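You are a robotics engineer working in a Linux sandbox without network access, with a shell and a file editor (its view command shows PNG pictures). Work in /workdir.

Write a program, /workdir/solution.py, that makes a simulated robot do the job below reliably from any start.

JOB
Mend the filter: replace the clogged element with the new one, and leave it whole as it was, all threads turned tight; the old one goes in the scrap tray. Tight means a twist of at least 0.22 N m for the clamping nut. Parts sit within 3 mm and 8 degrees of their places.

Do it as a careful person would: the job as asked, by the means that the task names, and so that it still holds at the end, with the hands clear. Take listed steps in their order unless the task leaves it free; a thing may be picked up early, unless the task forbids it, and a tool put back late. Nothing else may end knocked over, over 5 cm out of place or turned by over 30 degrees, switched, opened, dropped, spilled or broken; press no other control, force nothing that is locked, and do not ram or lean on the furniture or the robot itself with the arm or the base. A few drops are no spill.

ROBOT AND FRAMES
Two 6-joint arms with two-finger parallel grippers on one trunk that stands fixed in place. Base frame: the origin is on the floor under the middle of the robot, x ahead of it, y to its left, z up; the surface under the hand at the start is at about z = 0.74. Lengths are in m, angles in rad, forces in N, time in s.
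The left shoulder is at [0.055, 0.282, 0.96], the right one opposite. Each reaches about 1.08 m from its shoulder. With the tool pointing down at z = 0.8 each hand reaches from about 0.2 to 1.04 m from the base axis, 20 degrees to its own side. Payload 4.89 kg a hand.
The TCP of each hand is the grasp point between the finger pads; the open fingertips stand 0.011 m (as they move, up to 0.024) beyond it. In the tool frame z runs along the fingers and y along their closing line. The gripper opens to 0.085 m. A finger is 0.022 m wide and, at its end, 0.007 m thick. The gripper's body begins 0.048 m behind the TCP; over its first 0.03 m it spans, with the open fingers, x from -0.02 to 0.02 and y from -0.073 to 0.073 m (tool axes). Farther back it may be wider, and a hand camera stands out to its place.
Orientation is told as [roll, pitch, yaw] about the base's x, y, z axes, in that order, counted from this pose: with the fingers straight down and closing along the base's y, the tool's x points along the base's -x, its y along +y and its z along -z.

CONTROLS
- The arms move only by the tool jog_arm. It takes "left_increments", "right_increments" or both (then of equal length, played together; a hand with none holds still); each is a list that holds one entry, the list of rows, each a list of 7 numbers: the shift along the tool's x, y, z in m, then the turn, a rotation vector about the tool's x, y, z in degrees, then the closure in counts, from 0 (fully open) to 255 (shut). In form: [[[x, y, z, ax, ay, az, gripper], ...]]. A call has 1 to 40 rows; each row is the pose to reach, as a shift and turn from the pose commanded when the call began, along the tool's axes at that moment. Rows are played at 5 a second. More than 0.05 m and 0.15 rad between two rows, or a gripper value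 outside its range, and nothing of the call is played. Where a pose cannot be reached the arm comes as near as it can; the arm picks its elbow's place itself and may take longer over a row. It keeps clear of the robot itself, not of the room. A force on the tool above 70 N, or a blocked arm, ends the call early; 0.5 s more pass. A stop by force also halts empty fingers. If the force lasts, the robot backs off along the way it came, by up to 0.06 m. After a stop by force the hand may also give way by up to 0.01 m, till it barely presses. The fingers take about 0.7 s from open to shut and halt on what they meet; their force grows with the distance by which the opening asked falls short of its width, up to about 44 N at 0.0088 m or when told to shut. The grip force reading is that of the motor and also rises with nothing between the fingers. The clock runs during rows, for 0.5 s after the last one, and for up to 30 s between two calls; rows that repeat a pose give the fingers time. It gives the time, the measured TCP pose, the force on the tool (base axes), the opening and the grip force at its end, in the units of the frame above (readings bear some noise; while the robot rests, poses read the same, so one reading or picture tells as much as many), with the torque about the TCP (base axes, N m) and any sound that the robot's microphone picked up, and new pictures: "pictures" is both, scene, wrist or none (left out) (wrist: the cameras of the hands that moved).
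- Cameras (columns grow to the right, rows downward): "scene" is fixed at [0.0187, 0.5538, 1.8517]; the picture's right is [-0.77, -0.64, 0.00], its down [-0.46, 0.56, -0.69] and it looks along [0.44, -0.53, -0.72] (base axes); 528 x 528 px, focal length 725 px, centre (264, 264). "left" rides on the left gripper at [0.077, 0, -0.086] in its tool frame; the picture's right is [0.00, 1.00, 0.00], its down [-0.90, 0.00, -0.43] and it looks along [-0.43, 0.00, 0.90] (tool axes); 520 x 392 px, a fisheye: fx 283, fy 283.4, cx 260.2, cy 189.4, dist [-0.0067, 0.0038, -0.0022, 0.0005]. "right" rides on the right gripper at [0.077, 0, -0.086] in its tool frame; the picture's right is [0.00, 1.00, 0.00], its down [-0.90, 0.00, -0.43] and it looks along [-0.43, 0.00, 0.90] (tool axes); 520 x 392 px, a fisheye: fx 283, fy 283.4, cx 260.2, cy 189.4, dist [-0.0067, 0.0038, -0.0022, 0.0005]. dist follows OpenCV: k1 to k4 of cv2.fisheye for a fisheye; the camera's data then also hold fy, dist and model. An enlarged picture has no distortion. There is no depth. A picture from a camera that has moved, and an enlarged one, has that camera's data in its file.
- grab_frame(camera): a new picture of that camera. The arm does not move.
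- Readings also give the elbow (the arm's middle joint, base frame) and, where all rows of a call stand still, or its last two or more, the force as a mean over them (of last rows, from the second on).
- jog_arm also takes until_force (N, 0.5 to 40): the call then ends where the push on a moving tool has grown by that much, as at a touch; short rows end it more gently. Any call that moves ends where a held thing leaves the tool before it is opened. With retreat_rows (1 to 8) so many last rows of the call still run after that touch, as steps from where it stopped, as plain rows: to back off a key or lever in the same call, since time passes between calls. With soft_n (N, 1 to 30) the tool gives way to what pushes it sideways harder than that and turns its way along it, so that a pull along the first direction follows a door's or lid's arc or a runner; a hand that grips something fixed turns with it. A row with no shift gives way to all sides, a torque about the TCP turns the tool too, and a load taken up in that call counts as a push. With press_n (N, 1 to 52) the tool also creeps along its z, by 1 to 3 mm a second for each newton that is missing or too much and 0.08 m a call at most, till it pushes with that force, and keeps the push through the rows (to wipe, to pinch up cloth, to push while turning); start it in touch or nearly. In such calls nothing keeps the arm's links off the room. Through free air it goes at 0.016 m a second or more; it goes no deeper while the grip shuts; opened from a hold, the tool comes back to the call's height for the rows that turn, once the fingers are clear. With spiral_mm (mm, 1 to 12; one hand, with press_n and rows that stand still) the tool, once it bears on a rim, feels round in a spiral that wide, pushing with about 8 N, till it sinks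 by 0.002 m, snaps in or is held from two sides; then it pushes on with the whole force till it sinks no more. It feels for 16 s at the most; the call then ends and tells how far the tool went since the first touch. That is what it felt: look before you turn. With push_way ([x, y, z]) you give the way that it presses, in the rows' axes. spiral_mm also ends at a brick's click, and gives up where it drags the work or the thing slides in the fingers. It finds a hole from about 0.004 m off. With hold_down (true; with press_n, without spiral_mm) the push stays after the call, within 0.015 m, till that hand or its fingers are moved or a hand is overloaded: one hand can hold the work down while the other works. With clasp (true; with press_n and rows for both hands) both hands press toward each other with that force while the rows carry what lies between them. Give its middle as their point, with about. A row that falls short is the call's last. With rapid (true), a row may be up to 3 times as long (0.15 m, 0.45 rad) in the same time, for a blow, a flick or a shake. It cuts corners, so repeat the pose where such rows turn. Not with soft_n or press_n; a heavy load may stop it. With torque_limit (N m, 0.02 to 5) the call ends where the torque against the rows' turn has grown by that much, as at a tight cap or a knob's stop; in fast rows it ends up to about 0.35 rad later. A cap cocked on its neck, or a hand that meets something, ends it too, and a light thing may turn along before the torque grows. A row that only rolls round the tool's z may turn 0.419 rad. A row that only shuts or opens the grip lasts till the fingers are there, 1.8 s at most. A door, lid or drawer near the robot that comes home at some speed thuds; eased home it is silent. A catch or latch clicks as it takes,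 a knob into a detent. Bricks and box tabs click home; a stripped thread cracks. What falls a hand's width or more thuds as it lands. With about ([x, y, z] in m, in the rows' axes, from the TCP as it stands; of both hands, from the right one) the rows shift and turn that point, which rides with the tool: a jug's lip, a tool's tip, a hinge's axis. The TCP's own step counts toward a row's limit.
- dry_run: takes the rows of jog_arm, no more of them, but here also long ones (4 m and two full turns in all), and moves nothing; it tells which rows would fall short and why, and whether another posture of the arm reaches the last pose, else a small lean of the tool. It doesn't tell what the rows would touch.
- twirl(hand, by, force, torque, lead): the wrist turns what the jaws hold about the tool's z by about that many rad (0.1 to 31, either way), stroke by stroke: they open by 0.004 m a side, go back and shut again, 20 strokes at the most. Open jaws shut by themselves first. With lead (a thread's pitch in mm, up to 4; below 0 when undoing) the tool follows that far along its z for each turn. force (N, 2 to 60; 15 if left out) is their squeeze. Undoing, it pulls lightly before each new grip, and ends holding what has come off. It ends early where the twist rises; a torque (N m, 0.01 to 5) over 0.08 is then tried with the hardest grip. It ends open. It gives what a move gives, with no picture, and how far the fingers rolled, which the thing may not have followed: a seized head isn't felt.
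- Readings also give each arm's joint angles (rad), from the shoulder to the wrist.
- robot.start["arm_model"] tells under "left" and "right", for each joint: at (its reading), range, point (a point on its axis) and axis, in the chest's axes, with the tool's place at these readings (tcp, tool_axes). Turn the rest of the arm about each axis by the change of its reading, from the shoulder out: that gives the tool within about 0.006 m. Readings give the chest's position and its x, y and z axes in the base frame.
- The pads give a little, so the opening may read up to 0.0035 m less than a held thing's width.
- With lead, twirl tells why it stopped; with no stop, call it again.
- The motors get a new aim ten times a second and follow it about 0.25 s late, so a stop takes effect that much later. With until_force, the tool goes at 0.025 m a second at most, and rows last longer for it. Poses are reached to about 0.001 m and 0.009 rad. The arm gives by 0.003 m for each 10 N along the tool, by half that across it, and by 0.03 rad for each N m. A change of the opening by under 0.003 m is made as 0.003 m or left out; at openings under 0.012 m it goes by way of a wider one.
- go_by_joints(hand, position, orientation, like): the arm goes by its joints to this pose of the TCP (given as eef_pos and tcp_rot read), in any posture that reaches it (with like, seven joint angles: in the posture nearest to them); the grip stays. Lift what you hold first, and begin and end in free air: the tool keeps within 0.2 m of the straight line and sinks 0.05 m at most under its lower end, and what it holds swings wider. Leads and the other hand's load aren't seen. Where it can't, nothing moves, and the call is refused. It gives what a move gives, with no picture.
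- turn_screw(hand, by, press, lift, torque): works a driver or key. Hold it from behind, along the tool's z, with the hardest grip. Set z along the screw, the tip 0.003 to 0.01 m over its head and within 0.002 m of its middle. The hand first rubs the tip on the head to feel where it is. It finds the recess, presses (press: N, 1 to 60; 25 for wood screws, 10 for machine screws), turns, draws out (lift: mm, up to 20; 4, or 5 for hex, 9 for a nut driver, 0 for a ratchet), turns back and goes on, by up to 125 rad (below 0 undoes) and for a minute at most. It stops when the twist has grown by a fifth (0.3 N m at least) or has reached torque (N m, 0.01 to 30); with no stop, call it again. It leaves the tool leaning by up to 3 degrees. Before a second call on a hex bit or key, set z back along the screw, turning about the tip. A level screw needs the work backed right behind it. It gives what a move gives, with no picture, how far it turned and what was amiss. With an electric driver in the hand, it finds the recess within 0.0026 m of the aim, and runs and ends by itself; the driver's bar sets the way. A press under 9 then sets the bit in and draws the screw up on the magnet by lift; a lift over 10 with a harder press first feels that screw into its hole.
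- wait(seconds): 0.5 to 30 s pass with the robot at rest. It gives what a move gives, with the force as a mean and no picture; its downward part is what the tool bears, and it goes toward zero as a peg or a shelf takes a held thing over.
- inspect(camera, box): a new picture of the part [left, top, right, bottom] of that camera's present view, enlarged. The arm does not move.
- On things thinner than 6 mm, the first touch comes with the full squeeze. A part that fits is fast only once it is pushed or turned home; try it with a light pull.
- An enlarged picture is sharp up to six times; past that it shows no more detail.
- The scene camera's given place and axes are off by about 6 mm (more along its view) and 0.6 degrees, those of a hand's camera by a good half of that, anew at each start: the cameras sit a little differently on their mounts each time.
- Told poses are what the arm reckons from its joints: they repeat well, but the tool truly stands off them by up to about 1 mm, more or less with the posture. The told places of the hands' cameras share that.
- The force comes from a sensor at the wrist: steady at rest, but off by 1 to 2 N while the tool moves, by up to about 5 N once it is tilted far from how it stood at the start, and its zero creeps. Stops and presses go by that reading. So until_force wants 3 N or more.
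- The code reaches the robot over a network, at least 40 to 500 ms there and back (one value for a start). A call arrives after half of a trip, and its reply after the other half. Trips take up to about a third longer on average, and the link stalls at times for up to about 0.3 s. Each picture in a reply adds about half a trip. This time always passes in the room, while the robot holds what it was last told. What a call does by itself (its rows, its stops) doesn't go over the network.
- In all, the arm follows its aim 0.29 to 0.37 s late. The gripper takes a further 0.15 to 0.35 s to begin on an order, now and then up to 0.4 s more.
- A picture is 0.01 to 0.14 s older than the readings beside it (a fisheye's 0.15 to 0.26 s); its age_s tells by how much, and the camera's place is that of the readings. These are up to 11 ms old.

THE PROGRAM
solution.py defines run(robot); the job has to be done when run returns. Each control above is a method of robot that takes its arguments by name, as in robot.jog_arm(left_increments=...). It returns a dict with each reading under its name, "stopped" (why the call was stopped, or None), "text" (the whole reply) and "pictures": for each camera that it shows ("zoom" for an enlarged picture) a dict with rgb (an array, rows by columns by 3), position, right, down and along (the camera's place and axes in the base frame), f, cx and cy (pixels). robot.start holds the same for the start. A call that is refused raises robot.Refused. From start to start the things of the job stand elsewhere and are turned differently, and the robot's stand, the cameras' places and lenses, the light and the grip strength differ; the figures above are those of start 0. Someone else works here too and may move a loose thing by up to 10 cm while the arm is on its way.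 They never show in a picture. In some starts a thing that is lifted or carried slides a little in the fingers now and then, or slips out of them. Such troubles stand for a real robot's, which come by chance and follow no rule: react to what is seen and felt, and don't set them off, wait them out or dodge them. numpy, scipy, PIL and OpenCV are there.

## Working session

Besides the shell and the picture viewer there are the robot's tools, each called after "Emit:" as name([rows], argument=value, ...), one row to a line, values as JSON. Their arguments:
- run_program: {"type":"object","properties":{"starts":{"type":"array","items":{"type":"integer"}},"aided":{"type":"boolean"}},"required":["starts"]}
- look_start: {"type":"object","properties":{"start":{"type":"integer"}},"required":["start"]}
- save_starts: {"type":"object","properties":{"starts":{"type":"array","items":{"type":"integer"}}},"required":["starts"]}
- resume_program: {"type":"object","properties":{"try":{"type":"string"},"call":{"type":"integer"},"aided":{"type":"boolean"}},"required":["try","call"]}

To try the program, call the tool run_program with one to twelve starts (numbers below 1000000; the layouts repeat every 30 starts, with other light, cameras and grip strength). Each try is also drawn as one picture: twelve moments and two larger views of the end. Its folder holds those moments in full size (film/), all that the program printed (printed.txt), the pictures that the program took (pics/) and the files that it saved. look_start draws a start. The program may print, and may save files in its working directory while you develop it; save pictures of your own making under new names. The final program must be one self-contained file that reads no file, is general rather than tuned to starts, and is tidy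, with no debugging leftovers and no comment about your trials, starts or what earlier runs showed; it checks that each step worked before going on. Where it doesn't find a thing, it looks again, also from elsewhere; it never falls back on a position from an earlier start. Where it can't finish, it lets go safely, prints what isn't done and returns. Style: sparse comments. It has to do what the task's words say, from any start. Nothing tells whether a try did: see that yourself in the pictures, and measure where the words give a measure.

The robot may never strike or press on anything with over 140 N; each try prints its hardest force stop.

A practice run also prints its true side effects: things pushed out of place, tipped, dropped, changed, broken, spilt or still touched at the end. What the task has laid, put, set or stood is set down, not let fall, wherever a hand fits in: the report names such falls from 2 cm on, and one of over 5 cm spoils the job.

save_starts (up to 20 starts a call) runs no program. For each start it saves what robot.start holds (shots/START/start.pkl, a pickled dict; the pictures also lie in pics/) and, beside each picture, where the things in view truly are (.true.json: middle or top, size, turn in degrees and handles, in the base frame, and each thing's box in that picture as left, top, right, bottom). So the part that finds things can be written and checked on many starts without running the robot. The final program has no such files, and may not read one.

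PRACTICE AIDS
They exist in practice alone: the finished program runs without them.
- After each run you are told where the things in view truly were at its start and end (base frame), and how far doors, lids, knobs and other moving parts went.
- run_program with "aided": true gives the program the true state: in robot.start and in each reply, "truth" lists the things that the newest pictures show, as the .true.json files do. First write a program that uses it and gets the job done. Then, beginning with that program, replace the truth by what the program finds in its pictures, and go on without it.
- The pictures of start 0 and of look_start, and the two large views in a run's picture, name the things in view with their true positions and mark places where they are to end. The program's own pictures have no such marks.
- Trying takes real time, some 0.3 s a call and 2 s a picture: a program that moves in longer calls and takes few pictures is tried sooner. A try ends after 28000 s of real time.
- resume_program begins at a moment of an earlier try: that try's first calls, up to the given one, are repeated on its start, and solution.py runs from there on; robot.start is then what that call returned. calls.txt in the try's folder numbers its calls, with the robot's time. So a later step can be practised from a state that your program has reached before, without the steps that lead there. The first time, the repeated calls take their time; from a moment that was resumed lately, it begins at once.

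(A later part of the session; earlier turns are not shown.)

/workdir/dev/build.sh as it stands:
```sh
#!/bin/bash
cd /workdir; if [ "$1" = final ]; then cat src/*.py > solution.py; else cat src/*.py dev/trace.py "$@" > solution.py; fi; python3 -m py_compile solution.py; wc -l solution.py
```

```bash
cd /workdir && cat src/f_fit.py src/g_plan.py; cat dev/trace.py dev/stage.py; cat dev/sum.sh
```

```text
# ---------------------------------------------------------------- measuring

def blur_for(view, point, step):
    return int(np.clip(round(0.7 * step * view.scale(point)), 2, 7))


def calibrate(views, filter_):
    """The camera's mount and the filter's place, from pictures of it taken from several sides."""
    spread = np.r_[[0.004] * 3, [0.006] * 3, 0.03, 0.03, 1e-5, 0.1]
    state = np.r_[np.zeros(6), filter_.origin, filter_.yaw]
    expected = state.copy()

    def apply():
        for view in views:
            view.remount(state[:6])
        return Filter(state[6:9].copy(), state[9])

    for reach, step in ((0.018, 0.003), (0.006, 0.0015)):
        model, rows, found = apply(), [], []
        shifts = grid(*[spaced(reach, step)] * 3)
        for view in views:
            score = Outline(view, model, model.origin).match(shifts, blur_for(view, model.origin, step))
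            rows.append(np.c_[-view.axes, np.zeros((3, 3)), np.eye(3), np.zeros(3)] / step)
            found.append(shifts[score.argmax()] / step)
        state += robust_step(np.concatenate(found), 3.0, np.vstack(rows), 0, expected - state, spread)
    for reach in (*REACHES, 3):
        model, rows = apply(), []
        for view in views:
            offset, weight, flow = Outline(view, model, view.eye).measure(reach)
            yaw = flow[:, 5] + flow[:, :3] @ np.cross(EZ, view.eye - model.origin)
            rows.append((offset, weight, np.c_[-flow[:, :3] @ view.axes, -flow[:, 3:] @ view.axes, flow[:, :3], yaw]))
        offset, weight, jacobian = (np.concatenate(r) for r in zip(*rows))
        state += robust_step(offset, weight, jacobian, reach, expected - state, spread)
    return state[:6], apply(), agreement(offset, weight)


RESTING = np.array([0.01, 0.01, 0.0007, 0.01, 0.01, 0.3])
STACKED = np.array([0.001, 0.001, 0.004, 0.01, 0.01, 0.01])
FIRM = np.array([0.001, 0.0004, 0.001, 0.006, 0.015, 0.01])
GRIPPED = np.array([0.001, 0.0004, 0.003, 0.01, 0.08, 0.01])
LOOSE = np.array([0.01, 0.01, 0.006, 0.2, 0.2, 0.3])


def refine(body, views, spread, frame, pivot):
    """Move the body till its edges lie on the pictures'; spread is its freedom along and about the frame's axes."""
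    basis, moved = np.kron(np.eye(2), frame), np.zeros(6)
    for reach in REACHES:
        rows = [Outline(view, body, pivot).measure(reach) for view in views]
        offset, weight, flow = (np.concatenate(r) for r in zip(*rows))
        step = robust_step(offset, weight, flow @ basis, reach, -moved, spread)
        shift, rotation = np.split(basis @ step, 2)
        body, pivot, moved = body.moved(shift, turn(rotation), pivot), pivot + shift, moved + step
    return body, agreement(offset, weight)


def colour_share(body, view, colour, shifts=np.zeros((1, 3))):
    """How much of the side that faces the camera has that colour, after each of the shifts."""
    points, normals = body.skin()
    points = (points - MM * normals)[(normals * unit(view.eye - points)).sum(axis=1) > 0.18]
    return sample(view.colour(colour), view.project(points[::len(points) // 40 + 1] + shifts[:, None])).mean(axis=1)


def fit(part, views, guesses, shifts, step, spread, frame=np.eye(3), pinch=None, count=1):
    """Try each guess at each shift and refine the best few; gives (body, edge score, colour score), best first."""
    ranked = []
    for body in guesses:
        score = sum(Outline(view, body, body.middle).match(shifts, blur_for(view, body.middle, step))
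                    + 0.3 * colour_share(body, view, part.colour, shifts) for view in views)
        ranked.append((score.max(), body.moved(shifts[score.argmax()])))
    found = []
    for _, body in sorted(ranked, key=lambda pair: -pair[0])[:count]:
        pivot = body.middle if pinch is None else body.foot + body.axis * pinch
        body, score = refine(body, views, spread, frame, pivot)
        body = body.reversed() if part.two_ended and pinch is None and body.axis[2] < 0 else body
        found.append((body, score, np.mean([colour_share(body, view, part.colour) for view in views])))
    return sorted(found, key=lambda entry: -entry[1] - 0.2 * entry[2])


def fit_held(part, body, pose, view):
    """Where a held body is: as it was gripped, unless the picture shows that it has slid or swung."""
    closing = pose.rotation[:, 1]
    aside = unit(np.cross(closing, -EZ))
    frame = np.c_[aside, closing, np.cross(aside, closing)]
    pinch = np.clip((pose.backed(-0.012).position - body.foot) @ body.axis, *part.band)
    pivot = body.foot + body.axis * pinch
    firm, firm_score = refine(body, [view], FIRM, frame, pivot)
    guesses = [body.moved(0.0, turn(closing * angle), pivot) for angle in spaced(0.42, 0.06)]
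    shifts = grid(spaced(0.003, 0.001), [0], np.arange(-0.008, 0.02, 0.001)) @ frame.T
    slid, slid_score, _ = fit(part, [view], guesses, shifts, 0.001, GRIPPED, frame, pinch, count=3)[0]
    if slid_score > max(firm_score + 0.05, 0.25):
        return slid
    return firm if firm_score > 0.25 else body


def plausible(edges, colour):
    return edges > 0.33 and colour > 0.08


def sight_meets(thing, eye, points, floor):
    """Which sight lines through these points meet the thing on their way to the floor."""
    ways = unit(points - eye)
    gone, met = np.zeros(len(points)), np.zeros(len(points), bool)
    for _ in range(20):
        gap = thing.distance(eye + ways * gone[:, None])
        met |= gap < 0.005
        gone = np.minimum(gone + np.abs(gap), (floor - eye[2]) / ways[:, 2])
    return met


def blobs(view, part, bench):
    """Places on the bench, at the height of a lying part, where the part's colour stands out from what is known."""
    cell = 0.003
    xs, ys = np.arange(-0.45, 0.4, cell), np.arange(-0.6, 0.55, cell)
    points = bench.filter.origin + grid(xs, ys, [part.shape.radius])
    share = sample(cv2.GaussianBlur(view.colour(part.colour), (0, 0), 1.0), view.project(points))
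    for thing in bench.things(but=part):
        if thing is not bench.tray:
            lit = np.flatnonzero(share > 0.02)
            share[lit[sight_meets(thing, view.eye, points[lit], bench.table)]] *= 0.25 * (thing is bench.filter)
    share, size = share.reshape(len(xs), -1), 0.7 * part.shape.radius / cell
    strength = ndimage.gaussian_filter(share, size) - ndimage.gaussian_filter(share, 3 * size)
    peaks = (strength == ndimage.maximum_filter(strength, int(3 * size))) & (strength > 0.02)
    return list(zip(strength[peaks], points[peaks.ravel()]))


# ---------------------------------------------------------------- planning

MOST_TILT = np.radians(63)
SLANTS = np.radians([0, 30, 45, 60, 90, 120, 135, 150, 180])
NEUTRAL = Pose(np.zeros(3), down())


class Planner:
    """Chooses ways, grasps and places that keep clear of the things on the bench."""

    def __init__(self, bench, arms):
        self.bench = bench
        self.other = dict(zip(arms, arms[::-1]))
        self.failed = []

    def room(self, poses, points):
        return self.bench.room(np.array([pose.place(points) for pose in poses]))

    def follow(self, arm, angles, poses, links=True):
        """The joint angles after these poses; None if one is out of reach or brings a link too near a thing."""
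        for pose in poses:
            angles = arm.chain.solve(angles, pose)
            if angles is None or links and not self.links_clear(arm, angles):
                return None
        return angles

    def links_clear(self, arm, angles):
        links = arm.chain.links(angles)
        apart = np.linalg.norm(links[:, None] - self.other[arm].at_home, axis=-1).min()
        return self.bench.room(links) > 0.065 and apart > 0.16

    def reach(self, arm, start, angles, goal, *onward):
        """Whether the tool must roll the long way to the goal, and the joint angles there; None if out of reach."""
        for long_way in (False, True):
            there = self.follow(arm, angles, start.steps_to(goal, 0.08, long_way), links=False)
            if there is not None:
                return (long_way, there) if self.follow(arm, there, [goal, *onward]) is not None else None
        return None

    def visit(self, pose):
        """The poses of a hand that works at that pose and then lifts, or backs off and rises."""
        away, clear = pose.backed(0.06), self.bench.table + 0.18
        return pose, pose.at_height(max(pose.position[2], clear)), away.at_height(max(away.position[2], clear)), away

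    def route(self, arm, goal, opening=None, onward=()):
        """Poses that lead up, over whatever is in the way, and down to the goal; or None."""
        start, way = arm.aim, self.reach(arm, arm.aim, arm.angles, goal, *onward)
        if way is None:
            return None
        points = hand_points(min(max(arm.width, opening or 0), 0.085))
        if arm.held:
            points = np.vstack([points, arm.held.skin()[0][::3]])
        near_start, near_goal = (min(0.018, self.room([pose], points) - 0.003) for pose in (start, goal))
        for height in np.arange(min(start.position[2], goal.position[2]), self.bench.table + 0.5, 0.02):
            up, over = (pose.at_height(max(height, pose.position[2])) for pose in (start, goal))
            swept = np.array([pose.place(points) for pose in up.steps_to(over, 0.025, way[0])])
            low = swept[..., 2].min() < self.bench.table + COVER.height + 0.01
            if self.bench.room(swept) < 0.018 or low and norm((over.position - up.position)[:2]) > 0.03:
                continue
            rise, descent = start.steps_to(up, 0.04), over.steps_to(goal, 0.04)
            if (self.room(start.steps_to(up, 0.015), points) < near_start
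                    or self.room(over.steps_to(goal, 0.015), points) < near_goal
                    or self.follow(arm, arm.angles, rise) is None):
                return None
            poses = rise + up.steps_to(over, 0.025 if arm.held else 0.04, way[0]) + descent
            if self.follow(arm, arm.angles, poses) is not None:
                return poses
        return None

    def grasps(self, part, slant):
        """Clear (pose, opening, body) triples, best first, with the fingers at that angle to the part's axis."""
        body, options = part.body, []
        pinch = np.interp(slant, np.radians([60, 120]), part.band[::-1])
        depth = part.depth - 0.003 * (slant > 0)
        rises = [rise for rise in (0, 0.002, 0.005, 0.008) if rise < max(fingertip(part.width) - depth, 0.006) - 0.003]
        shut, (u, v) = hand_points(part.width), across(body.axis)
        opened = {gap: hand_points(part.width + gap) for gap in (0.022, 0.012, 0.008)}
        ends = [body, body.reversed()] if part.two_ended else [body]
        for end, spin, sign in itertools.product(ends, np.arange(24) * np.pi / 12, (1, -1) if slant else (1,)):
            y = np.cos(spin) * u + np.sin(spin) * v
            z = sign * np.sin(slant) * np.cross(end.axis, y) - np.cos(slant) * end.axis
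            pose = Pose(end.foot + end.axis * pinch - z * depth, np.c_[np.cross(y, z), y, z])
            sunk = self.bench.table + 1.5 * MM - pose.place(shut)[:, 2].min()
            failures = sum(is_alike(pose, other) for other in self.failed)
            if angle_between(z, -EZ) > MOST_TILT or sunk > 0.011 or failures > 2:
                continue
            for aside, rise, gap in itertools.product((0, 0.005, -0.005), rises, opened):
                grasp = pose.shifted(EZ * max(sunk, rise) + aside * pose.rotation[:, 0])
                if self.room([grasp.backed(d) for d in (0, 0.015, 0.03, 0.05)], opened[gap]) > 0.002:
                    beside = self.bench.distance(grasp.place(opened[gap]), but=part).min()
                    cost = 0.003 * grasp.turn_to(NEUTRAL) + 0.03 * abs(y[2]) - min(beside, 0.02) - gap
                    options.append((cost + abs(aside) + rise + 0.1 * failures, grasp, part.width + gap, end))
                    break
        return [option[1:] for option in sorted(options, key=lambda option: option[0])]

    def landings(self, part, held, spot, near=NEUTRAL, drop=0.009):
        """Clear tool poses that rest the held part on a spot, as upright as the grasp allows."""
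        slant = angle_between(held.axis, -EZ)
        axis = EZ if slant < MOST_TILT else EX if slant < np.pi / 2 + MOST_TILT else -EZ
        rotation = turn_onto(held.axis, axis)
        if axis is EX:
            rotation = turn(EX * -np.arctan2(rotation[1, 2], -rotation[2, 2])) @ rotation
        shut, opened = hand_points(part.width), hand_points(part.width + 0.02)
        turned = [Pose(np.zeros(3), turn(EZ * yaw) @ rotation) for yaw in np.arange(24) * np.pi / 12]
        for pose in sorted(turned, key=near.turn_to):
            body = pose.carry(held)
            pose = pose.shifted(body.resting(spot).foot - body.foot)
            sunk = spot[2] + MM - pose.place(shut)[:, 2].min()
            if sunk > drop:
                return
            if self.bench.distance(body.resting(spot + EZ * 0.02).skin()[0], but=part).min() > 0.008:
                pose = pose.shifted(EZ * max(sunk, 0))
                points = np.array([pose.backed(d).place(opened) for d in (0.005, 0.03, 0.06)])
                if self.bench.distance(points, but=part).min() > 0.005:
                    yield pose

    def spots(self, part, roomy):
        """Free places in front of the filter that both hands reach, best first."""
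        origin = self.bench.filter.origin
        spots = origin + grid(np.arange(-0.27, 0.01, 0.02), spaced(0.2, 0.02), [0])
        free = self.bench.distance(spots + EZ * 0.01, but=part)
        cost = np.linalg.norm(spots - origin + [0.15, 0.04, 0], axis=1) + 5 * np.maximum(0.085 + 0.05 * roomy - free, 0)
        chosen = []
        for i in np.argsort(cost):
            if free[i] > 0.06 and all(norm(spots[i] - other) > 0.06 for other in chosen):
                chosen.append(spots[i])
        return chosen[:8]

    def choices(self, arms, part):
        """Grasps that an arm can make and from which it can put the part down again, the most upright first."""
        for slant in SLANTS:
            options, spots = self.grasps(part, slant), self.spots(part, slant > 0)[:3]
            for arm, (pose, opening, end) in itertools.product(arms, options[:12]):
                way = self.reach(arm, arm.aim, arm.angles, *self.visit(pose))
                landings = (landing for spot in spots
                            for landing in itertools.islice(self.landings(part, pose.relate(end), spot), 8))
                if way and any(self.reach(arm, pose, way[1], *self.visit(landing)) for landing in landings):
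                    yield arm, pose, opening, end


def is_alike(grasp, other):
    return norm(grasp.position - other.position) < 0.012 and abs(grasp.rotation[:, 1] @ other.rotation[:, 1]) > 0.85


def standoff(pose, body):
    """How far the tool backs off from a grasp to have its fingertips well clear of the body."""
    return 0.045 - ((body.skin()[0] - pose.position) @ pose.pointing).min()




# ================= practice wrapper (not part of the final program)
import pickle as _pk, time as _tm, traceback as _tb, functools as _ft, sys as _sys
np.set_printoptions(suppress=True, linewidth=200, precision=4)
_LOG = [None]; _TRUTH = {}; _REC = []; _N = [0]
def _log(*a):
    print(*a, file=_LOG[0], flush=True)
def _b(b):
    return 'None' if b is None else f'mid={b.middle.round(4)} ax={b.axis.round(3)}'
class _Robot:
    def __init__(s, robot):
        s._r, s.start, s.Refused = robot, robot.start, robot.Refused
        s._keep('start', {}, robot.start)
    def _keep(s, name, kw, r):
        d = dict(r)
        d['pictures'] = {k: {**p, 'rgb': cv2.imencode('.png', np.asarray(p['rgb']))[1]} for k, p in (r.get('pictures') or {}).items()}
        if _REC is not None:
            with open('rec.pkl', 'ab') as f: _pk.dump((name, kw, d), f)
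        for t in r.get('truth', []):
            if 'centre' in t: _TRUTH[t['name']] = (_N[0], t)
    def __getattr__(s, name):
        def call(**kw):
            if name == 'dry_run':
                r = s._r.dry_run(**kw)
                if 'fall short' in r['text']: _log('     > dry_run', r['text'][:200])
                return r
            _N[0] += 1
            try: r = getattr(s._r, name)(**kw)
            except s.Refused as e:
                _log(_N[0], name, 'REFUSED', e, kw); raise
            s._keep(name, kw, r)
            h = kw.get('hand') or kw.get('camera') or ('left' if 'left_increments' in kw else 'right')
            opts = {k: v for k, v in kw.items() if 'increments' not in k and k not in ('hand', 'camera')}
            if h + '_eef_pos' in r:
                rows = kw.get(h + '_increments', [[]])[0]
                extra = [l for l in r['text'].split('\n') if not l.startswith(('left', 'right', 'chest', 'time', 'stopped'))]
                _log(f"{_N[0]:4d} {r['time']:.1f} {name[:4]} {h[0]} n={len(rows)} g={rows[-1][6] if rows else ''}", opts or '', 'p', r[h + '_eef_pos'], 'rot', r[h + '_tcp_rot'], 'F', r[h + '_wrist_force'], 'T', r[h + '_wrist_torque'], 'w', r[h + '_width'], (r['stopped'] or '')[:110], extra or '')
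            else:
                _log(f'{_N[0]:4d} {name} {h[0]}', opts or '', r['text'][:300] if name == 'dry_run' else '')
            return r
        return call
_TN = {'clamping nut': 'nut', 'sealing washer': 'washer', 'cover': 'cover', 'retainer': 'retainer', 'clogged element': 'clogged', 'new element': 'new element'}
def _true(part):
    for k, (n, t) in _TRUTH.items():
        if _TN[part.name] in k and 'goal' not in k and ('nut' not in k or 'clamping' in k) and n >= _N[0] - 1: return f" TRUE {t['centre']} tilt {t.get('tilt')} yaw {t.get('yaw')}"
    return ''
def _wrap(owner, name, after=None, before=None):
    f = owner[name] if isinstance(owner, dict) else getattr(owner, name)
    @_ft.wraps(f)
    def g(*a, **k):
        if before: before(*a, **k)
        t = _tm.process_time(); r = f(*a, **k)
        if after: _log(f'     > {name}', after(r, *a, **k), f'[{_tm.process_time() - t:.1f}s]')
        return r
    if isinstance(owner, dict): owner[name] = g
    else: setattr(owner, name, g)
_G = globals()
_wrap(_G, 'calibrate', lambda r, *a: f'mount {(r[0][:3] * 1e3).round(1)} {np.degrees(r[0][3:]).round(2)} o {r[1].origin} score {r[2]:.2f}')
_wrap(_G, 'fit', lambda r, part, *a, **k: f'{part.name} ' + ' | '.join(f'{_b(b)} e={e:.2f} c={c:.2f}' for b, e, c in r[:2]) + _true(part))
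_wrap(Job, 'gauge', lambda r, s, arm: f'{arm.side} {r.origin}')
_wrap(Job, 'survey', lambda r, s: ' '.join(f'{t.origin} {t.yaw:.2f}' for t in (s.bench.filter, s.bench.tray, s.bench.leaflet) if t))
_wrap(Job, 'see_held', lambda r, s, arm: f'{arm.part.name} tool: {_b(arm.held)} world: {_b(arm.pose.carry(arm.held))}' + _true(arm.part), lambda s, arm: _log('     < held', _b(arm.held)))
_wrap(Job, 'find', lambda r, s, part, *a: f'{part.name} {_b(part.body)}', lambda s, part, *a: _log('=== find', part.name, s.last_seen.get(part)))
_wrap(Job, 'examine', None, lambda s, part, point: _log('     < examine', point))
_wrap(Job, 'find_tray', lambda r, s: f'{r.origin} {r.yaw:.2f} {_TRUTH.get("scrap tray", (0, {}))[1].get("centre")}')
_wrap(Job, 'bring', None, lambda s, part, deliver, goal: _log('=== bring', part.name, deliver.__name__))
def print(*a, _p=print, **k):
    if 'file' in k or 'slipped' not in str(a[0]) or '_Dropper' not in globals(): _p(*a, **k)
    if 'file' not in k and _LOG[0] is not _sys.stdout: _log('=== PRINT', *a)
_choices = Planner.choices
def _choices2(s, arms, part):
    for r in _choices(s, arms, part):
        _log('     > choice', f'{r[0].side} p={r[1].position} z={r[1].pointing.round(2)} x={r[1].rotation[:, 0].round(2)} open={r[2]:.3f}'); yield r
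Planner.choices = _choices2
_wrap(_G, 'is_bare', lambda r, v, spot: f'{spot} {r}')
_run = run
def run(robot):
    _LOG[0] = open('log.txt', 'w') if _REC is not None else _sys.stdout
    try: _G.get('_main', _run)(_Robot(robot))
    except Exception:
        _log(_tb.format_exc()); print(_tb.format_exc()[-600:])


# ================= staged drops (practice only)
_P_DROP = 0.75
_state = {'armed': False}
class _Dropper:
    def __init__(s, robot):
        s._r, s.start, s.Refused = robot, robot.start, robot.Refused
        s.rng = np.random.default_rng(int(np.asarray(robot.start['pictures']['left']['rgb']).sum()))
    def __getattr__(s, name):
        return getattr(s._r, name)
    def jog_arm(s, **kw):
        key = 'left_increments' if 'left_increments' in kw else 'right_increments'
        arm = getattr(s.job, key.split('_')[0]); rows = kw[key][0]
        if arm.part and _state['armed'] and rows[0][6] == 255 and 'until_force' not in kw and 'press_n' not in kw and len(rows) >= 6 and s.rng.random() < 0.8:
            _state['armed'] = False
            k = int(s.rng.integers(0, len(rows) - 3)); g = max(0, round(255 * (1 - (arm.width + 0.008) / 0.085)))
            rows = [r[:6] + [g if i >= k else 255] for i, r in enumerate(rows[:k + 4])]
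            s._r.jog_arm(**{key: [rows]})
            r = dict(s._r.jog_arm(**{key: [[[0.0] * 6 + [255]] * 4]}))
            r['stopped'] = 'the held thing left the tool'
            _log('=== STAGED DROP', arm.part.name, r[key.split('_')[0] + '_eef_pos'])
            return r
        return s._r.jog_arm(**kw)
_bring = Job.bring
def _bring2(self, part, deliver, goal):
    _state['armed'] = self.robot.rng.random() < _P_DROP
    return _bring(self, part, deliver, goal)
Job.bring = _bring2
_init = Job.__init__
def _init2(self, robot):
    _init(self, robot); robot.job = self
Job.__init__ = _init2
def _main(robot):
    _run(_Dropper(robot))
#!/bin/bash
# one line per run of a batch
for r in $(ls -d runs/$1_* | sort -V); do echo "$r: dry=$(grep -c '> dry_run' $r/log.txt) notbare=$(grep -c 'is_bare.*False' $r/log.txt) $(grep 'PRINT\|Traceback' $r/log.txt | sed 's/=== PRINT //; s/Trying again: the//' | tr '\n' ' ' | cut -c1-250)"; done
```

```bash
cd /workdir && dev/build.sh && df -h /workdir | tail -1 && du -sh runs
```

```text
1580 solution.py
/dev/vda        252G  4.9G   77G   6% /
3.0G	runs
```

Emit:
run_program(starts=[212,213,214,215,216,217,218,219,220,221,222,223])

```text
start 212: the program ran to its end; ended at 891 s after 275 calls; force stops 0; side effects: none; picture: runs/031_start212/film.png
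truly, at the start (base frame, m): new element middle [0.677, 0.203, 0.772], turned 61.0 degrees; filter cover middle [0.645, 0.04, 0.829], turned -90.0 degrees; sealing washer middle [0.645, 0.04, 0.88], turned -90.0 degrees; clamping nut middle [0.645, 0.04, 0.897], turned -90.0 degrees; scrap tray top [0.675, -0.2, 0.744], turned -90.0 degrees; scrap tray middle [0.675, -0.2, 0.757], turned -90.0 degrees
truly, at the end (base frame, m): new element middle [0.645, 0.041, 0.82], turned 65.0 degrees; filter cover middle [0.644, 0.04, 0.829], turned -86.0 degrees; sealing washer middle [0.644, 0.04, 0.88], turned -69.0 degrees; clamping nut middle [0.645, 0.04, 0.897], turned -118.0 degrees; clogged element middle [0.676, -0.201, 0.776], turned -100.0 degrees; scrap tray top [0.675, -0.2, 0.744], turned -90.0 degrees
The filter is mended.

start 213: the program ran to its end; ended at 879 s after 281 calls; force stops 0; side effects: none; picture: runs/031_start213/film.png
truly, at the start (base frame, m): new element middle [0.631, 0.174, 0.772], turned -177.0 degrees; filter cover middle [0.695, 0.04, 0.829], turned -90.0 degrees; clamping nut middle [0.695, 0.04, 0.897], turned -90.0 degrees; scrap tray top [0.725, -0.2, 0.744], turned -90.0 degrees
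truly, at the end (base frame, m): new element middle [0.695, 0.04, 0.82], turned -177.0 degrees; filter cover middle [0.696, 0.04, 0.829], turned -84.0 degrees; sealing washer middle [0.695, 0.04, 0.88], turned -94.0 degrees; clamping nut middle [0.695, 0.04, 0.897], turned 67.0 degrees; clogged element middle [0.727, -0.202, 0.776], turned -92.0 degrees; scrap tray top [0.725, -0.2, 0.744], turned -90.0 degrees
The filter is mended.

start 214: the program ran to its end; ended at 880 s after 288 calls; force stops 0; side effects: none; picture: runs/031_start214/film.png
truly, at the start (base frame, m): new element middle [0.653, 0.169, 0.772], turned 126.0 degrees; filter cover middle [0.595, 0.04, 0.829], turned -90.0 degrees; sealing washer middle [0.595, 0.04, 0.88], turned -90.0 degrees; clamping nut middle [0.595, 0.04, 0.897], turned -90.0 degrees; scrap tray top [0.625, -0.2, 0.744], turned -90.0 degrees; scrap tray middle [0.625, -0.2, 0.757], turned -90.0 degrees
truly, at the end (base frame, m): new element middle [0.595, 0.04, 0.82], turned 127.0 degrees; filter cover middle [0.595, 0.04, 0.829], turned -100.0 degrees; sealing washer middle [0.595, 0.04, 0.88], turned -103.0 degrees; clamping nut middle [0.595, 0.04, 0.897], turned -104.0 degrees; clogged element middle [0.627, -0.201, 0.776], turned -91.0 degrees; scrap tray top [0.625, -0.2, 0.744], turned -90.0 degrees; round coil middle [0.555, 0.629, 0.758], turned -90.0 degrees; scrap tray middle [0.625, -0.2, 0.757], turned -90.0 degrees
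The filter is mended.

start 215: the program ran to its end; ended at 875 s after 274 calls; force stops 0; side effects: none; picture: runs/031_start215/film.png
truly, at the start (base frame, m): new element middle [0.608, 0.128, 0.772], turned 128.0 degrees; filter cover middle [0.645, -0.01, 0.829], turned -90.0 degrees; sealing washer middle [0.645, -0.01, 0.88], turned -90.0 degrees; clamping nut middle [0.645, -0.01, 0.897], turned -90.0 degrees; scrap tray top [0.675, -0.25, 0.744], turned -90.0 degrees; scrap tray middle [0.675, -0.25, 0.757], turned -90.0 degrees
truly, at the end (base frame, m): new element middle [0.645, -0.01, 0.82], turned 128.0 degrees; filter cover middle [0.645, -0.01, 0.829], turned -83.0 degrees; sealing washer middle [0.645, -0.01, 0.88], turned -78.0 degrees; clamping nut middle [0.645, -0.01, 0.897], turned -119.0 degrees; clogged element middle [0.675, -0.251, 0.776], turned -90.0 degrees; scrap tray top [0.675, -0.25, 0.744], turned -90.0 degrees; round coil middle [0.605, 0.579, 0.758], turned -90.0 degrees
The filter is mended.

start 216: the program ran to its end; ended at 906 s after 290 calls; force stops 0; side effects: none; picture: runs/031_start216/film.png
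truly, at the start (base frame, m): new element middle [0.774, 0.294, 0.772], turned -109.0 degrees; filter cover middle [0.695, 0.04, 0.829], turned -90.0 degrees; sealing washer middle [0.695, 0.04, 0.88], turned -90.0 degrees; clamping nut middle [0.695, 0.04, 0.897], turned -90.0 degrees; scrap tray top [0.725, -0.2, 0.744], turned -90.0 degrees; scrap tray middle [0.725, -0.2, 0.757], turned -90.0 degrees
truly, at the end (base frame, m): new element middle [0.695, 0.04, 0.82], turned -109.0 degrees; filter cover middle [0.695, 0.041, 0.829], turned -102.0 degrees; sealing washer middle [0.695, 0.04, 0.88], turned -98.0 degrees; clamping nut middle [0.695, 0.04, 0.897], turned 80.0 degrees; clogged element middle [0.727, -0.2, 0.776], turned -92.0 degrees; scrap tray top [0.725, -0.2, 0.744], turned -90.0 degrees
The filter is mended.

start 217: the program ran to its end; ended at 1394 s after 538 calls; force stops 0; side effects: none; picture: runs/031_start217/film.png
truly, at the start (base frame, m): new element middle [0.558, 0.29, 0.772], turned -129.0 degrees; filter cover middle [0.645, -0.01, 0.829], turned -90.0 degrees; sealing washer middle [0.645, -0.01, 0.88], turned -90.0 degrees; clamping nut middle [0.645, -0.01, 0.897], turned -90.0 degrees; scrap tray top [0.675, -0.25, 0.744], turned -90.0 degrees; round coil middle [0.605, 0.579, 0.758], turned -90.0 degrees; scrap tray middle [0.675, -0.25, 0.757], turned -90.0 degrees
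truly, at the end (base frame, m): new element middle [0.645, -0.01, 0.82], turned -136.0 degrees; element retainer middle [0.645, -0.01, 0.857], turned -89.0 degrees; filter cover middle [0.645, -0.011, 0.829], turned -93.0 degrees; sealing washer middle [0.644, -0.01, 0.88], turned -87.0 degrees; clamping nut middle [0.645, -0.01, 0.897], turned -123.0 degrees; clogged element middle [0.676, -0.251, 0.776], turned -95.0 degrees; scrap tray top [0.675, -0.25, 0.744], turned -90.0 degrees; round coil middle [0.605, 0.579, 0.758], turned -90.0 degrees
Trying again: the new element slipped out of the fingers.
The filter is mended.

start 218: the program ran to its end; ended at 829 s after 274 calls; force stops 0; side effects: none; picture: runs/031_start218/film.png
truly, at the start (base frame, m): new element middle [0.664, 0.296, 0.772], turned 101.0 degrees; filter cover middle [0.645, 0.04, 0.829], turned -90.0 degrees; sealing washer middle [0.645, 0.04, 0.88], turned -90.0 degrees; clamping nut middle [0.645, 0.04, 0.897], turned -90.0 degrees; scrap tray top [0.675, -0.2, 0.744], turned -90.0 degrees
truly, at the end (base frame, m): new element middle [0.645, 0.04, 0.82], turned 100.0 degrees; filter cover middle [0.646, 0.04, 0.829], turned -93.0 degrees; sealing washer middle [0.646, 0.04, 0.88], turned -101.0 degrees; clamping nut middle [0.645, 0.04, 0.897], turned -113.0 degrees; clogged element middle [0.675, -0.201, 0.776], turned -97.0 degrees; scrap tray top [0.675, -0.2, 0.744], turned -90.0 degrees
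The filter is mended.

start 219: the program ran to its end; ended at 900 s after 270 calls; force stops 0; side effects: none; picture: runs/031_start219/film.png
truly, at the start (base frame, m): new element middle [0.492, 0.047, 0.772], turned -67.0 degrees; filter cover middle [0.595, -0.06, 0.829], turned -90.0 degrees; sealing washer middle [0.595, -0.06, 0.88], turned -90.0 degrees; clamping nut middle [0.595, -0.06, 0.897], turned -90.0 degrees; scrap tray top [0.625, -0.3, 0.744], turned -90.0 degrees; scrap tray middle [0.625, -0.3, 0.757], turned -90.0 degrees
truly, at the end (base frame, m): new element middle [0.595, -0.059, 0.82], turned -70.0 degrees; filter cover middle [0.596, -0.06, 0.829], turned -90.0 degrees; sealing washer middle [0.594, -0.059, 0.88], turned -91.0 degrees; clamping nut middle [0.595, -0.06, 0.897], turned -105.0 degrees; clogged element middle [0.627, -0.3, 0.776], turned -90.0 degrees; scrap tray top [0.625, -0.3, 0.744], turned -90.0 degrees; round coil middle [0.555, 0.529, 0.758], turned -90.0 degrees; scrap tray middle [0.625, -0.3, 0.757], turned -90.0 degrees
The filter is mended.

start 220: the program ran to its end; ended at 835 s after 288 calls; force stops 0; side effects: none; picture: runs/031_start220/film.png
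truly, at the start (base frame, m): new element middle [0.755, 0.26, 0.772], turned 31.0 degrees; filter cover middle [0.645, 0.04, 0.829], turned -90.0 degrees; sealing washer middle [0.645, 0.04, 0.88], turned -90.0 degrees; clamping nut middle [0.645, 0.04, 0.897], turned -90.0 degrees; scrap tray top [0.675, -0.2, 0.744], turned -90.0 degrees; scrap tray middle [0.675, -0.2, 0.757], turned -90.0 degrees
truly, at the end (base frame, m): new element middle [0.645, 0.04, 0.82], turned 31.0 degrees; filter cover middle [0.645, 0.039, 0.829], turned -81.0 degrees; sealing washer middle [0.645, 0.039, 0.88], turned -88.0 degrees; clamping nut middle [0.645, 0.04, 0.897], turned -115.0 degrees; clogged element middle [0.677, -0.201, 0.776], turned -94.0 degrees; scrap tray top [0.675, -0.2, 0.744], turned -90.0 degrees
The filter is mended.

start 221: the program ran to its end; ended at 847 s after 271 calls; force stops 0; side effects: none; picture: runs/031_start221/film.png
truly, at the start (base frame, m): new element middle [0.616, 0.172, 0.772], turned -110.0 degrees; filter cover middle [0.695, 0.04, 0.829], turned -90.0 degrees; sealing washer middle [0.695, 0.04, 0.88], turned -90.0 degrees; clamping nut middle [0.695, 0.04, 0.897], turned -90.0 degrees; scrap tray top [0.725, -0.2, 0.744], turned -90.0 degrees
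truly, at the end (base frame, m): new element middle [0.695, 0.04, 0.82], turned -110.0 degrees; filter cover middle [0.695, 0.041, 0.829], turned -95.0 degrees; sealing washer middle [0.695, 0.04, 0.88], turned -80.0 degrees; clamping nut middle [0.695, 0.04, 0.897], turned 57.0 degrees; clogged element middle [0.726, -0.201, 0.776], turned -74.0 degrees; scrap tray top [0.725, -0.2, 0.744], turned -90.0 degrees
The filter is mended.

start 222: the program ran to its end; ended at 841 s after 296 calls; force stops 0; side effects: none; picture: runs/031_start222/film.png
truly, at the start (base frame, m): new element middle [0.731, 0.151, 0.772], turned -104.0 degrees; filter cover middle [0.695, 0.04, 0.829], turned -90.0 degrees; sealing washer middle [0.695, 0.04, 0.88], turned -90.0 degrees; clamping nut middle [0.695, 0.04, 0.897], turned -90.0 degrees; scrap tray top [0.725, -0.2, 0.744], turned -90.0 degrees; scrap tray middle [0.725, -0.2, 0.757], turned -90.0 degrees
truly, at the end (base frame, m): new element middle [0.695, 0.04, 0.82], turned -104.0 degrees; filter cover middle [0.695, 0.04, 0.829], turned -90.0 degrees; sealing washer middle [0.696, 0.04, 0.88], turned -99.0 degrees; clamping nut middle [0.695, 0.04, 0.897], turned -121.0 degrees; clogged element middle [0.725, -0.199, 0.776], turned -84.0 degrees; scrap tray top [0.725, -0.2, 0.744], turned -90.0 degrees
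The filter is mended.

start 223: the program ran to its end; ended at 789 s after 271 calls; force stops 0; side effects: none; picture: runs/031_start223/film.png
truly, at the start (base frame, m): new element middle [0.507, 0.002, 0.772], turned 17.0 degrees; filter cover middle [0.595, 0.04, 0.829], turned -90.0 degrees; sealing washer middle [0.595, 0.04, 0.88], turned -90.0 degrees; clamping nut middle [0.595, 0.04, 0.897], turned -90.0 degrees; scrap tray top [0.625, -0.2, 0.744], turned -90.0 degrees; scrap tray middle [0.625, -0.2, 0.757], turned -90.0 degrees
truly, at the end (base frame, m): new element middle [0.595, 0.04, 0.82], turned 18.0 degrees; filter cover middle [0.596, 0.04, 0.829], turned -85.0 degrees; sealing washer middle [0.594, 0.04, 0.88], turned -89.0 degrees; clamping nut middle [0.595, 0.04, 0.897], turned 78.0 degrees; clogged element middle [0.626, -0.2, 0.776], turned -104.0 degrees; scrap tray top [0.625, -0.2, 0.744], turned -90.0 degrees; round coil middle [0.555, 0.629, 0.758], turned -90.0 degrees; scrap tray middle [0.625, -0.2, 0.757], turned -90.0 degrees
The filter is mended.
```

```bash
cd /workdir && dev/sum.sh 031; grep -n '===' runs/031_start217/log.txt | cut -c1-160; cat dev/hl.sh
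```

```text
runs/031_start212: dry=0 notbare=0 The filter is mended. 
runs/031_start213: dry=0 notbare=0 The filter is mended. 
runs/031_start214: dry=0 notbare=0 The filter is mended. 
runs/031_start215: dry=0 notbare=0 The filter is mended. 
runs/031_start216: dry=0 notbare=0 The filter is mended. 
runs/031_start217: dry=22 notbare=0  new element slipped out of the fingers. The filter is mended. 
runs/031_start218: dry=0 notbare=0 The filter is mended. 
runs/031_start219: dry=0 notbare=1 The filter is mended. 
runs/031_start220: dry=0 notbare=0 The filter is mended. 
runs/031_start221: dry=0 notbare=0 The filter is mended. 
runs/031_start222: dry=0 notbare=0 The filter is mended. 
runs/031_start223: dry=0 notbare=0 The filter is mended. 
30:=== find new element None
44:=== bring clamping nut park
80:=== bring sealing washer park
110:=== bring cover park
144:=== bring retainer park
177:=== bring clogged element scrap
200:=== bring new element put_on
211:=== PRINT Trying again: the new element slipped out of the fingers.
214:=== find cover [0.4747 0.0499 0.787 ]
225:=== find clogged element [ 0.6762 -0.2515  0.776 ]
235:=== find new element [0.5588 0.2899 0.8428]
408:=== find clamping nut [ 0.4953 -0.05    0.7524]
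418:=== find retainer [ 0.4553 -0.1494  0.751 ]
428:=== find sealing washer [ 0.3946 -0.0309  0.7445]
483:=== bring retainer put_on
508:=== bring cover put_on
532:=== bring sealing washer put_on
560:=== bring clamping nut put_on
603:=== find clogged element [ 0.6762 -0.2515  0.776 ]
613:=== PRINT The filter is mended.
#!/bin/bash
# high-level log: hl.sh RUN [from] [to] [width]
grep -n -v '^ *[0-9]' runs/$1/log.txt | awk -F: -v a=${2:-1} -v b=${3:-99999} '$1>=a && $1<=b' | grep -v 'calibrate\|gauge\|< held\|is_bare.*True\|< examine' | sed -e 's/, / /g; s/  */ /g; s/\[ /[/g; s/ | mid.*TRUE/ TRUE/; s/ | mid[^T]*$//; s/ world:.*TRUE/ TRUE/; s/clamping //; s/sealing //; s/ \[[0-9.]*s\]//' | cut -c1-${4:-170}
```

View /workdir/runs/031_start217/film.png

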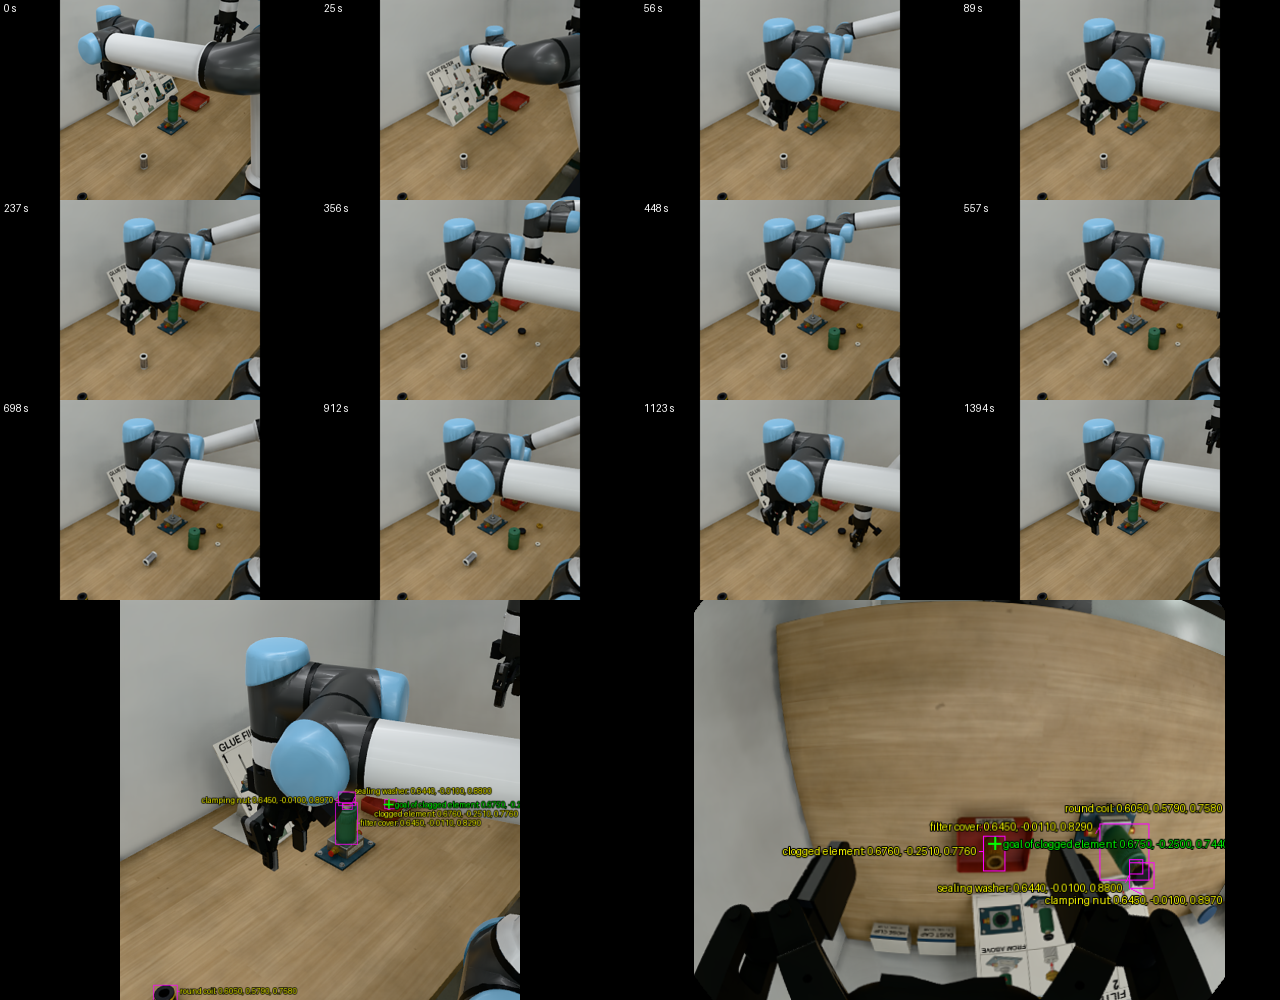

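```bash
cd /workdir && dev/hl.sh 031_start217 200 483 190
```

```text
200:=== bring new element put_on
201: > choice left p=[0.5584 0.29 0.8126] z=[-0. 0. -1.] x=[-1. 0. 0.] open=0.054
205: > fit new element mid=[0.5584 0.29 0.7721] ax=[0.001 -0.002 1. ] e=0.70 c=0.51
211:=== PRINT Trying again: the new element slipped out of the fingers.
214:=== find cover [0.4747 0.0499 0.787 ]
223: > fit cover mid=[0.4745 0.0503 0.7867] ax=[0.003 -0.001 1. ] e=0.75 c=1.00
224: > find cover mid=[0.4745 0.0503 0.7867] ax=[0.003 -0.001 1. ]
225:=== find clogged element [0.6762 -0.2515 0.776 ]
233: > fit clogged element mid=[0.6761 -0.2514 0.776 ] ax=[0.001 0.002 1. ] e=0.75 c=0.86
234: > find clogged element mid=[0.6761 -0.2514 0.776 ] ax=[0.001 0.002 1. ]
235:=== find new element [0.5588 0.2899 0.8428]
240: > fit new element mid=[0.6402 -0.0181 0.8199] ax=[0.024 -0.116 0.993] e=0.24 c=0.94
249: > fit new element mid=[0.5616 0.2496 0.7557] ax=[-0.086 0.996 0.015] e=0.49 c=1.00
250: > fit new element mid=[0.5605 0.2475 0.7617] ax=[0.049 -0.982 0.184] e=0.33 c=0.86
257: > fit new element mid=[0.2259 -0.1338 0.7463] ax=[-0.001 1. 0.006] e=0.23 c=1.00
258: > fit new element mid=[0.2096 -0.1331 0.7703] ax=[-0.004 -1. 0.024] e=0.19 c=1.00
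267: > fit new element mid=[0.8038 0.1015 0.7469] ax=[0.079 -0.994 0.075] e=0.27 c=0.66
268: > fit new element mid=[0.8134 0.1213 0.7762] ax=[0.565 0.083 0.821] e=0.23 c=0.99
275: > fit new element mid=[0.6456 0.0108 0.7718] ax=[1. -0.003 0.006] e=0.29 c=0.94
276: > fit new element mid=[0.6429 -0.0299 0.7765] ax=[0.961 -0.031 0.275] e=0.33 c=0.97
286: > fit new element mid=[0.6423 -0.0261 0.7695] ax=[-0.998 -0.007 0.059] e=0.28 c=0.97
287: > fit new element mid=[0.6442 -0.0252 0.763 ] ax=[-0.983 -0.024 0.184] e=0.29 c=0.97
293: > fit new element mid=[0.6445 -0.0199 0.7615] ax=[0.999 -0.009 0.031] e=0.27 c=1.00
294: > fit new element mid=[0.6498 -0.0205 0.7629] ax=[0.939 -0.15 0.31 ] e=0.24 c=0.96
302: > fit new element mid=[0.6495 0.0202 0.8022] ax=[1. 0.002 0.004] e=0.28 c=0.62
303: > fit new element mid=[0.6508 0.0192 0.8049] ax=[0.994 -0.033 0.101] e=0.27 c=0.62
309: > fit new element mid=[0.6366 0.0045 0.8 ] ax=[0.997 -0.011 0.081] e=0.31 c=0.81
310: > fit new element mid=[0.6438 0.0126 0.769 ] ax=[-0.991 -0.031 0.128] e=0.24 c=0.97
320: > fit new element mid=[0.2226 0.1274 0.7518] ax=[0.001 1. 0.002] e=0.23 c=1.00
321: > fit new element mid=[0.2034 0.1309 0.7767] ax=[-0.313 0.488 0.815] e=0.15 c=1.00
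328: > fit new element mid=[0.2237 0.2774 0.7487] ax=[-0. -1. 0.005] e=0.23 c=0.75
329: > fit new element mid=[0.1876 0.2835 0.7786] ax=[0.189 0.3 0.935] e=0.15 c=1.00
337: > fit new element mid=[0.2241 0.1922 0.7484] ax=[-0.004 1. 0.005] e=0.22 c=1.00
338: > fit new element mid=[0.2042 0.2374 0.7766] ax=[-0.286 0.591 0.755] e=0.15 c=1.00
340: > dry_run left hand would fall short: row 10 11 12 13 (row 10: the arm would meet the robot's body; short by 0.003 m and 0.052 rad; no clear posture reaches the last pose from here; it 
343: > dry_run left hand would fall short: row 7 8 9 10 11 12 13 14 15 16 17 18 19 20 21 22 23 (row 7: the arm would meet the robot's body; short by 0.0 m and 0.07 rad; another posture of th
346: > fit new element mid=[0.2275 0.2703 0.7582] ax=[-0.003 -1. 0.009] e=0.23 c=0.75
347: > fit new element mid=[0.222 0.2761 0.777 ] ax=[-0.113 0.328 0.938] e=0.18 c=1.00
353: > dry_run left hand would fall short: row 8 9 10 (row 8: the arm would meet the robot's body; short by 0.005 m and 0.0 rad; no clear posture reaches the last pose from here; it does wit
354: > dry_run left hand would fall short: row 10 11 12 13 (row 10: the arm would meet the robot's body; short by 0.005 m and 0.017 rad; no clear posture reaches the last pose from here; it 
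355: > dry_run left hand would fall short: row 10 11 12 13 (row 10: the arm would meet the robot's body; short by 0.004 m and 0.017 rad; no clear posture reaches the last pose from here; it 
356: > dry_run left hand would fall short: row 17 18 19 20 (row 17: the arm would meet the robot's body; short by 0.014 m and 0.105 rad; no clear posture reaches the last pose from here; it 
357: > dry_run left hand would fall short: row 30 31 32 33 (row 30: the arm would meet the robot's body; short by 0.011 m and 0.14 rad; no clear posture reaches the last pose from here; it d
358: > dry_run left hand would fall short: row 8 9 (row 8: the arm would meet the robot's body; short by 0.036 m and 0.0 rad; no clear posture reaches the last pose from here; it does with t
359: > dry_run left hand would fall short: row 11 12 13 (row 11: the arm would meet the robot's body; short by 0.004 m and 0.017 rad; no clear posture reaches the last pose from here; it doe
360: > dry_run left hand would fall short: row 11 12 13 (row 11: the arm would meet the robot's body; short by 0.016 m and 0.07 rad; no clear posture reaches the last pose from here; it does
361: > dry_run left hand would fall short: row 17 18 19 20 (row 17: the arm would meet the robot's body; short by 0.008 m and 0.07 rad; no clear posture reaches the last pose from here; it d
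362: > dry_run left hand would fall short: row 31 32 33 (row 31: the arm would meet the robot's body; short by 0.01 m and 0.14 rad; no clear posture reaches the last pose from here; it does 
363: > dry_run left hand would fall short: row 7 8 (row 7: the arm would meet the robot's body; short by 0.017 m and 0.0 rad; no clear posture reaches the last pose from here; it does with t
364: > dry_run left hand would fall short: row 12 13 (row 12: the arm would meet the robot's body; short by 0.016 m and 0.087 rad; no clear posture reaches the last pose from here; it does w
365: > dry_run left hand would fall short: row 12 13 (row 12: the arm would meet the robot's body; short by 0.016 m and 0.087 rad; no clear posture reaches the last pose from here; it does w
366: > dry_run left hand would fall short: row 18 19 20 (row 18: the arm would meet the robot's body; short by 0.006 m and 0.052 rad; no clear posture reaches the last pose from here; it doe
367: > dry_run left hand would fall short: row 31 32 33 (row 31: the arm would meet the robot's body; short by 0.008 m and 0.14 rad; no clear posture reaches the last pose from here; it does
368: > dry_run left hand would fall short: row 7 8 (row 7: the arm would meet the robot's body; short by 0.01 m and 0.0 rad; no clear posture reaches the last pose from here; it does with th
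369: > dry_run left hand would fall short: row 12 13 (row 12: the arm would meet the robot's body; short by 0.011 m and 0.07 rad; no clear posture reaches the last pose from here; it does wi
370: > dry_run left hand would fall short: row 12 13 (row 12: the arm would meet the robot's body; short by 0.011 m and 0.07 rad; another posture of the arm reaches the last pose)
371: > dry_run left hand would fall short: row 19 20 (row 19: the arm would meet the robot's body; short by 0.01 m and 0.105 rad; no clear posture reaches the last pose from here; it does wi
372: > dry_run left hand would fall short: row 31 32 33 (row 31: the arm would meet the robot's body; short by 0.003 m and 0.07 rad; no clear posture reaches the last pose from here; it does
378: > fit new element mid=[0.2241 -0.1879 0.7497] ax=[-0.012 -0.999 0.038] e=0.22 c=0.73
379: > fit new element mid=[0.2185 -0.1641 0.7632] ax=[-0.173 0.892 0.418] e=0.15 c=1.00
389: > fit new element mid=[0.646 -0.025 0.7712] ax=[-0.97 -0.05 0.236] e=0.30 c=0.96
390: > fit new element mid=[0.646 -0.0248 0.7714] ax=[-0.969 -0.059 0.238] e=0.31 c=0.96
398: > fit new element mid=[0.644 -0.0332 0.7609] ax=[0.998 0.011 0.06 ] e=0.31 c=0.83
399: > fit new element mid=[0.6442 -0.0326 0.7643] ax=[0.982 0.019 0.19 ] e=0.27 c=0.88
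405: > fit new element mid=[0.6467 -0.0327 0.7611] ax=[0.998 0.008 0.057] e=0.29 c=0.83
406: > fit new element mid=[0.6568 -0.0335 0.7644] ax=[0.982 -0.028 0.186] e=0.21 c=0.68
407: > find new element mid=[0.5616 0.2495 0.7558] ax=[-0.085 0.996 0.007]
408:=== find nut [0.4953 -0.05 0.7524]
416: > fit nut mid=[0.4957 -0.0504 0.752 ] ax=[-0.018 -0.012 1. ] e=0.60 c=0.89
417: > find nut mid=[0.4955 -0.0505 0.7522] ax=[-0.004 -0.005 1. ]
418:=== find retainer [0.4553 -0.1494 0.751 ]
426: > fit retainer mid=[0.4547 -0.1491 0.7507] ax=[0.004 0.005 1. ] e=0.73 c=1.00
427: > find retainer mid=[0.4547 -0.1491 0.7507] ax=[0.002 0.002 1. ]
428:=== find washer [0.3946 -0.0309 0.7445]
436: > fit washer mid=[0.3943 -0.0307 0.7441] ax=[-0.007 -0.012 1. ] e=0.72 c=0.93
437: > find washer mid=[0.3943 -0.0307 0.7441] ax=[-0.002 -0.003 1. ]
438: > choice left p=[0.5588 0.2823 0.7681] z=[0.06 -0.7 -0.71] x=[-0.06 0.71 -0.7 ] open=0.054
442: > fit new element mid=[0.5618 0.2492 0.7561] ax=[-0.084 0.996 0.005] e=0.73 c=1.00
454: > fit new element mid=[0.5523 0.1893 0.8244] ax=[0.026 0.002 1. ] e=0.77 c=1.00
455: > see_held new element tool: mid=[-0.0145 -0.0003 0.0325] ax=[0.701 -0.002 -0.713] world: mid=[0.5535 0.1893 0.8268] ax=[0.01 0.003 1. ]
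461: > fit new element mid=[0.5552 0.19 0.7722] ax=[-0.001 -0. 1. ] e=0.71 c=0.81
462: > choice left p=[0.5552 0.1899 0.8132] z=[0. 0. -1.] x=[-1. 0. -0.] open=0.054
465: > fit new element mid=[0.5551 0.19 0.7723] ax=[0.001 0. 1. ] e=0.73 c=0.63
473: > fit new element mid=[0.6446 -0.0097 0.9581] ax=[-0.004 -0.003 1. ] e=0.68 c=0.64
474: > see_held new element tool: mid=[0.0003 0. 0.0411] ax=[-0. -0.004 -1. ] world: mid=[0.6446 -0.0097 0.9581] ax=[-0.004 -0.003 1. ]
482: > fit new element mid=[0.645 -0.0106 0.8204] ax=[0.001 -0. 1. ] e=0.73 c=0.93
483:=== bring retainer put_on
```

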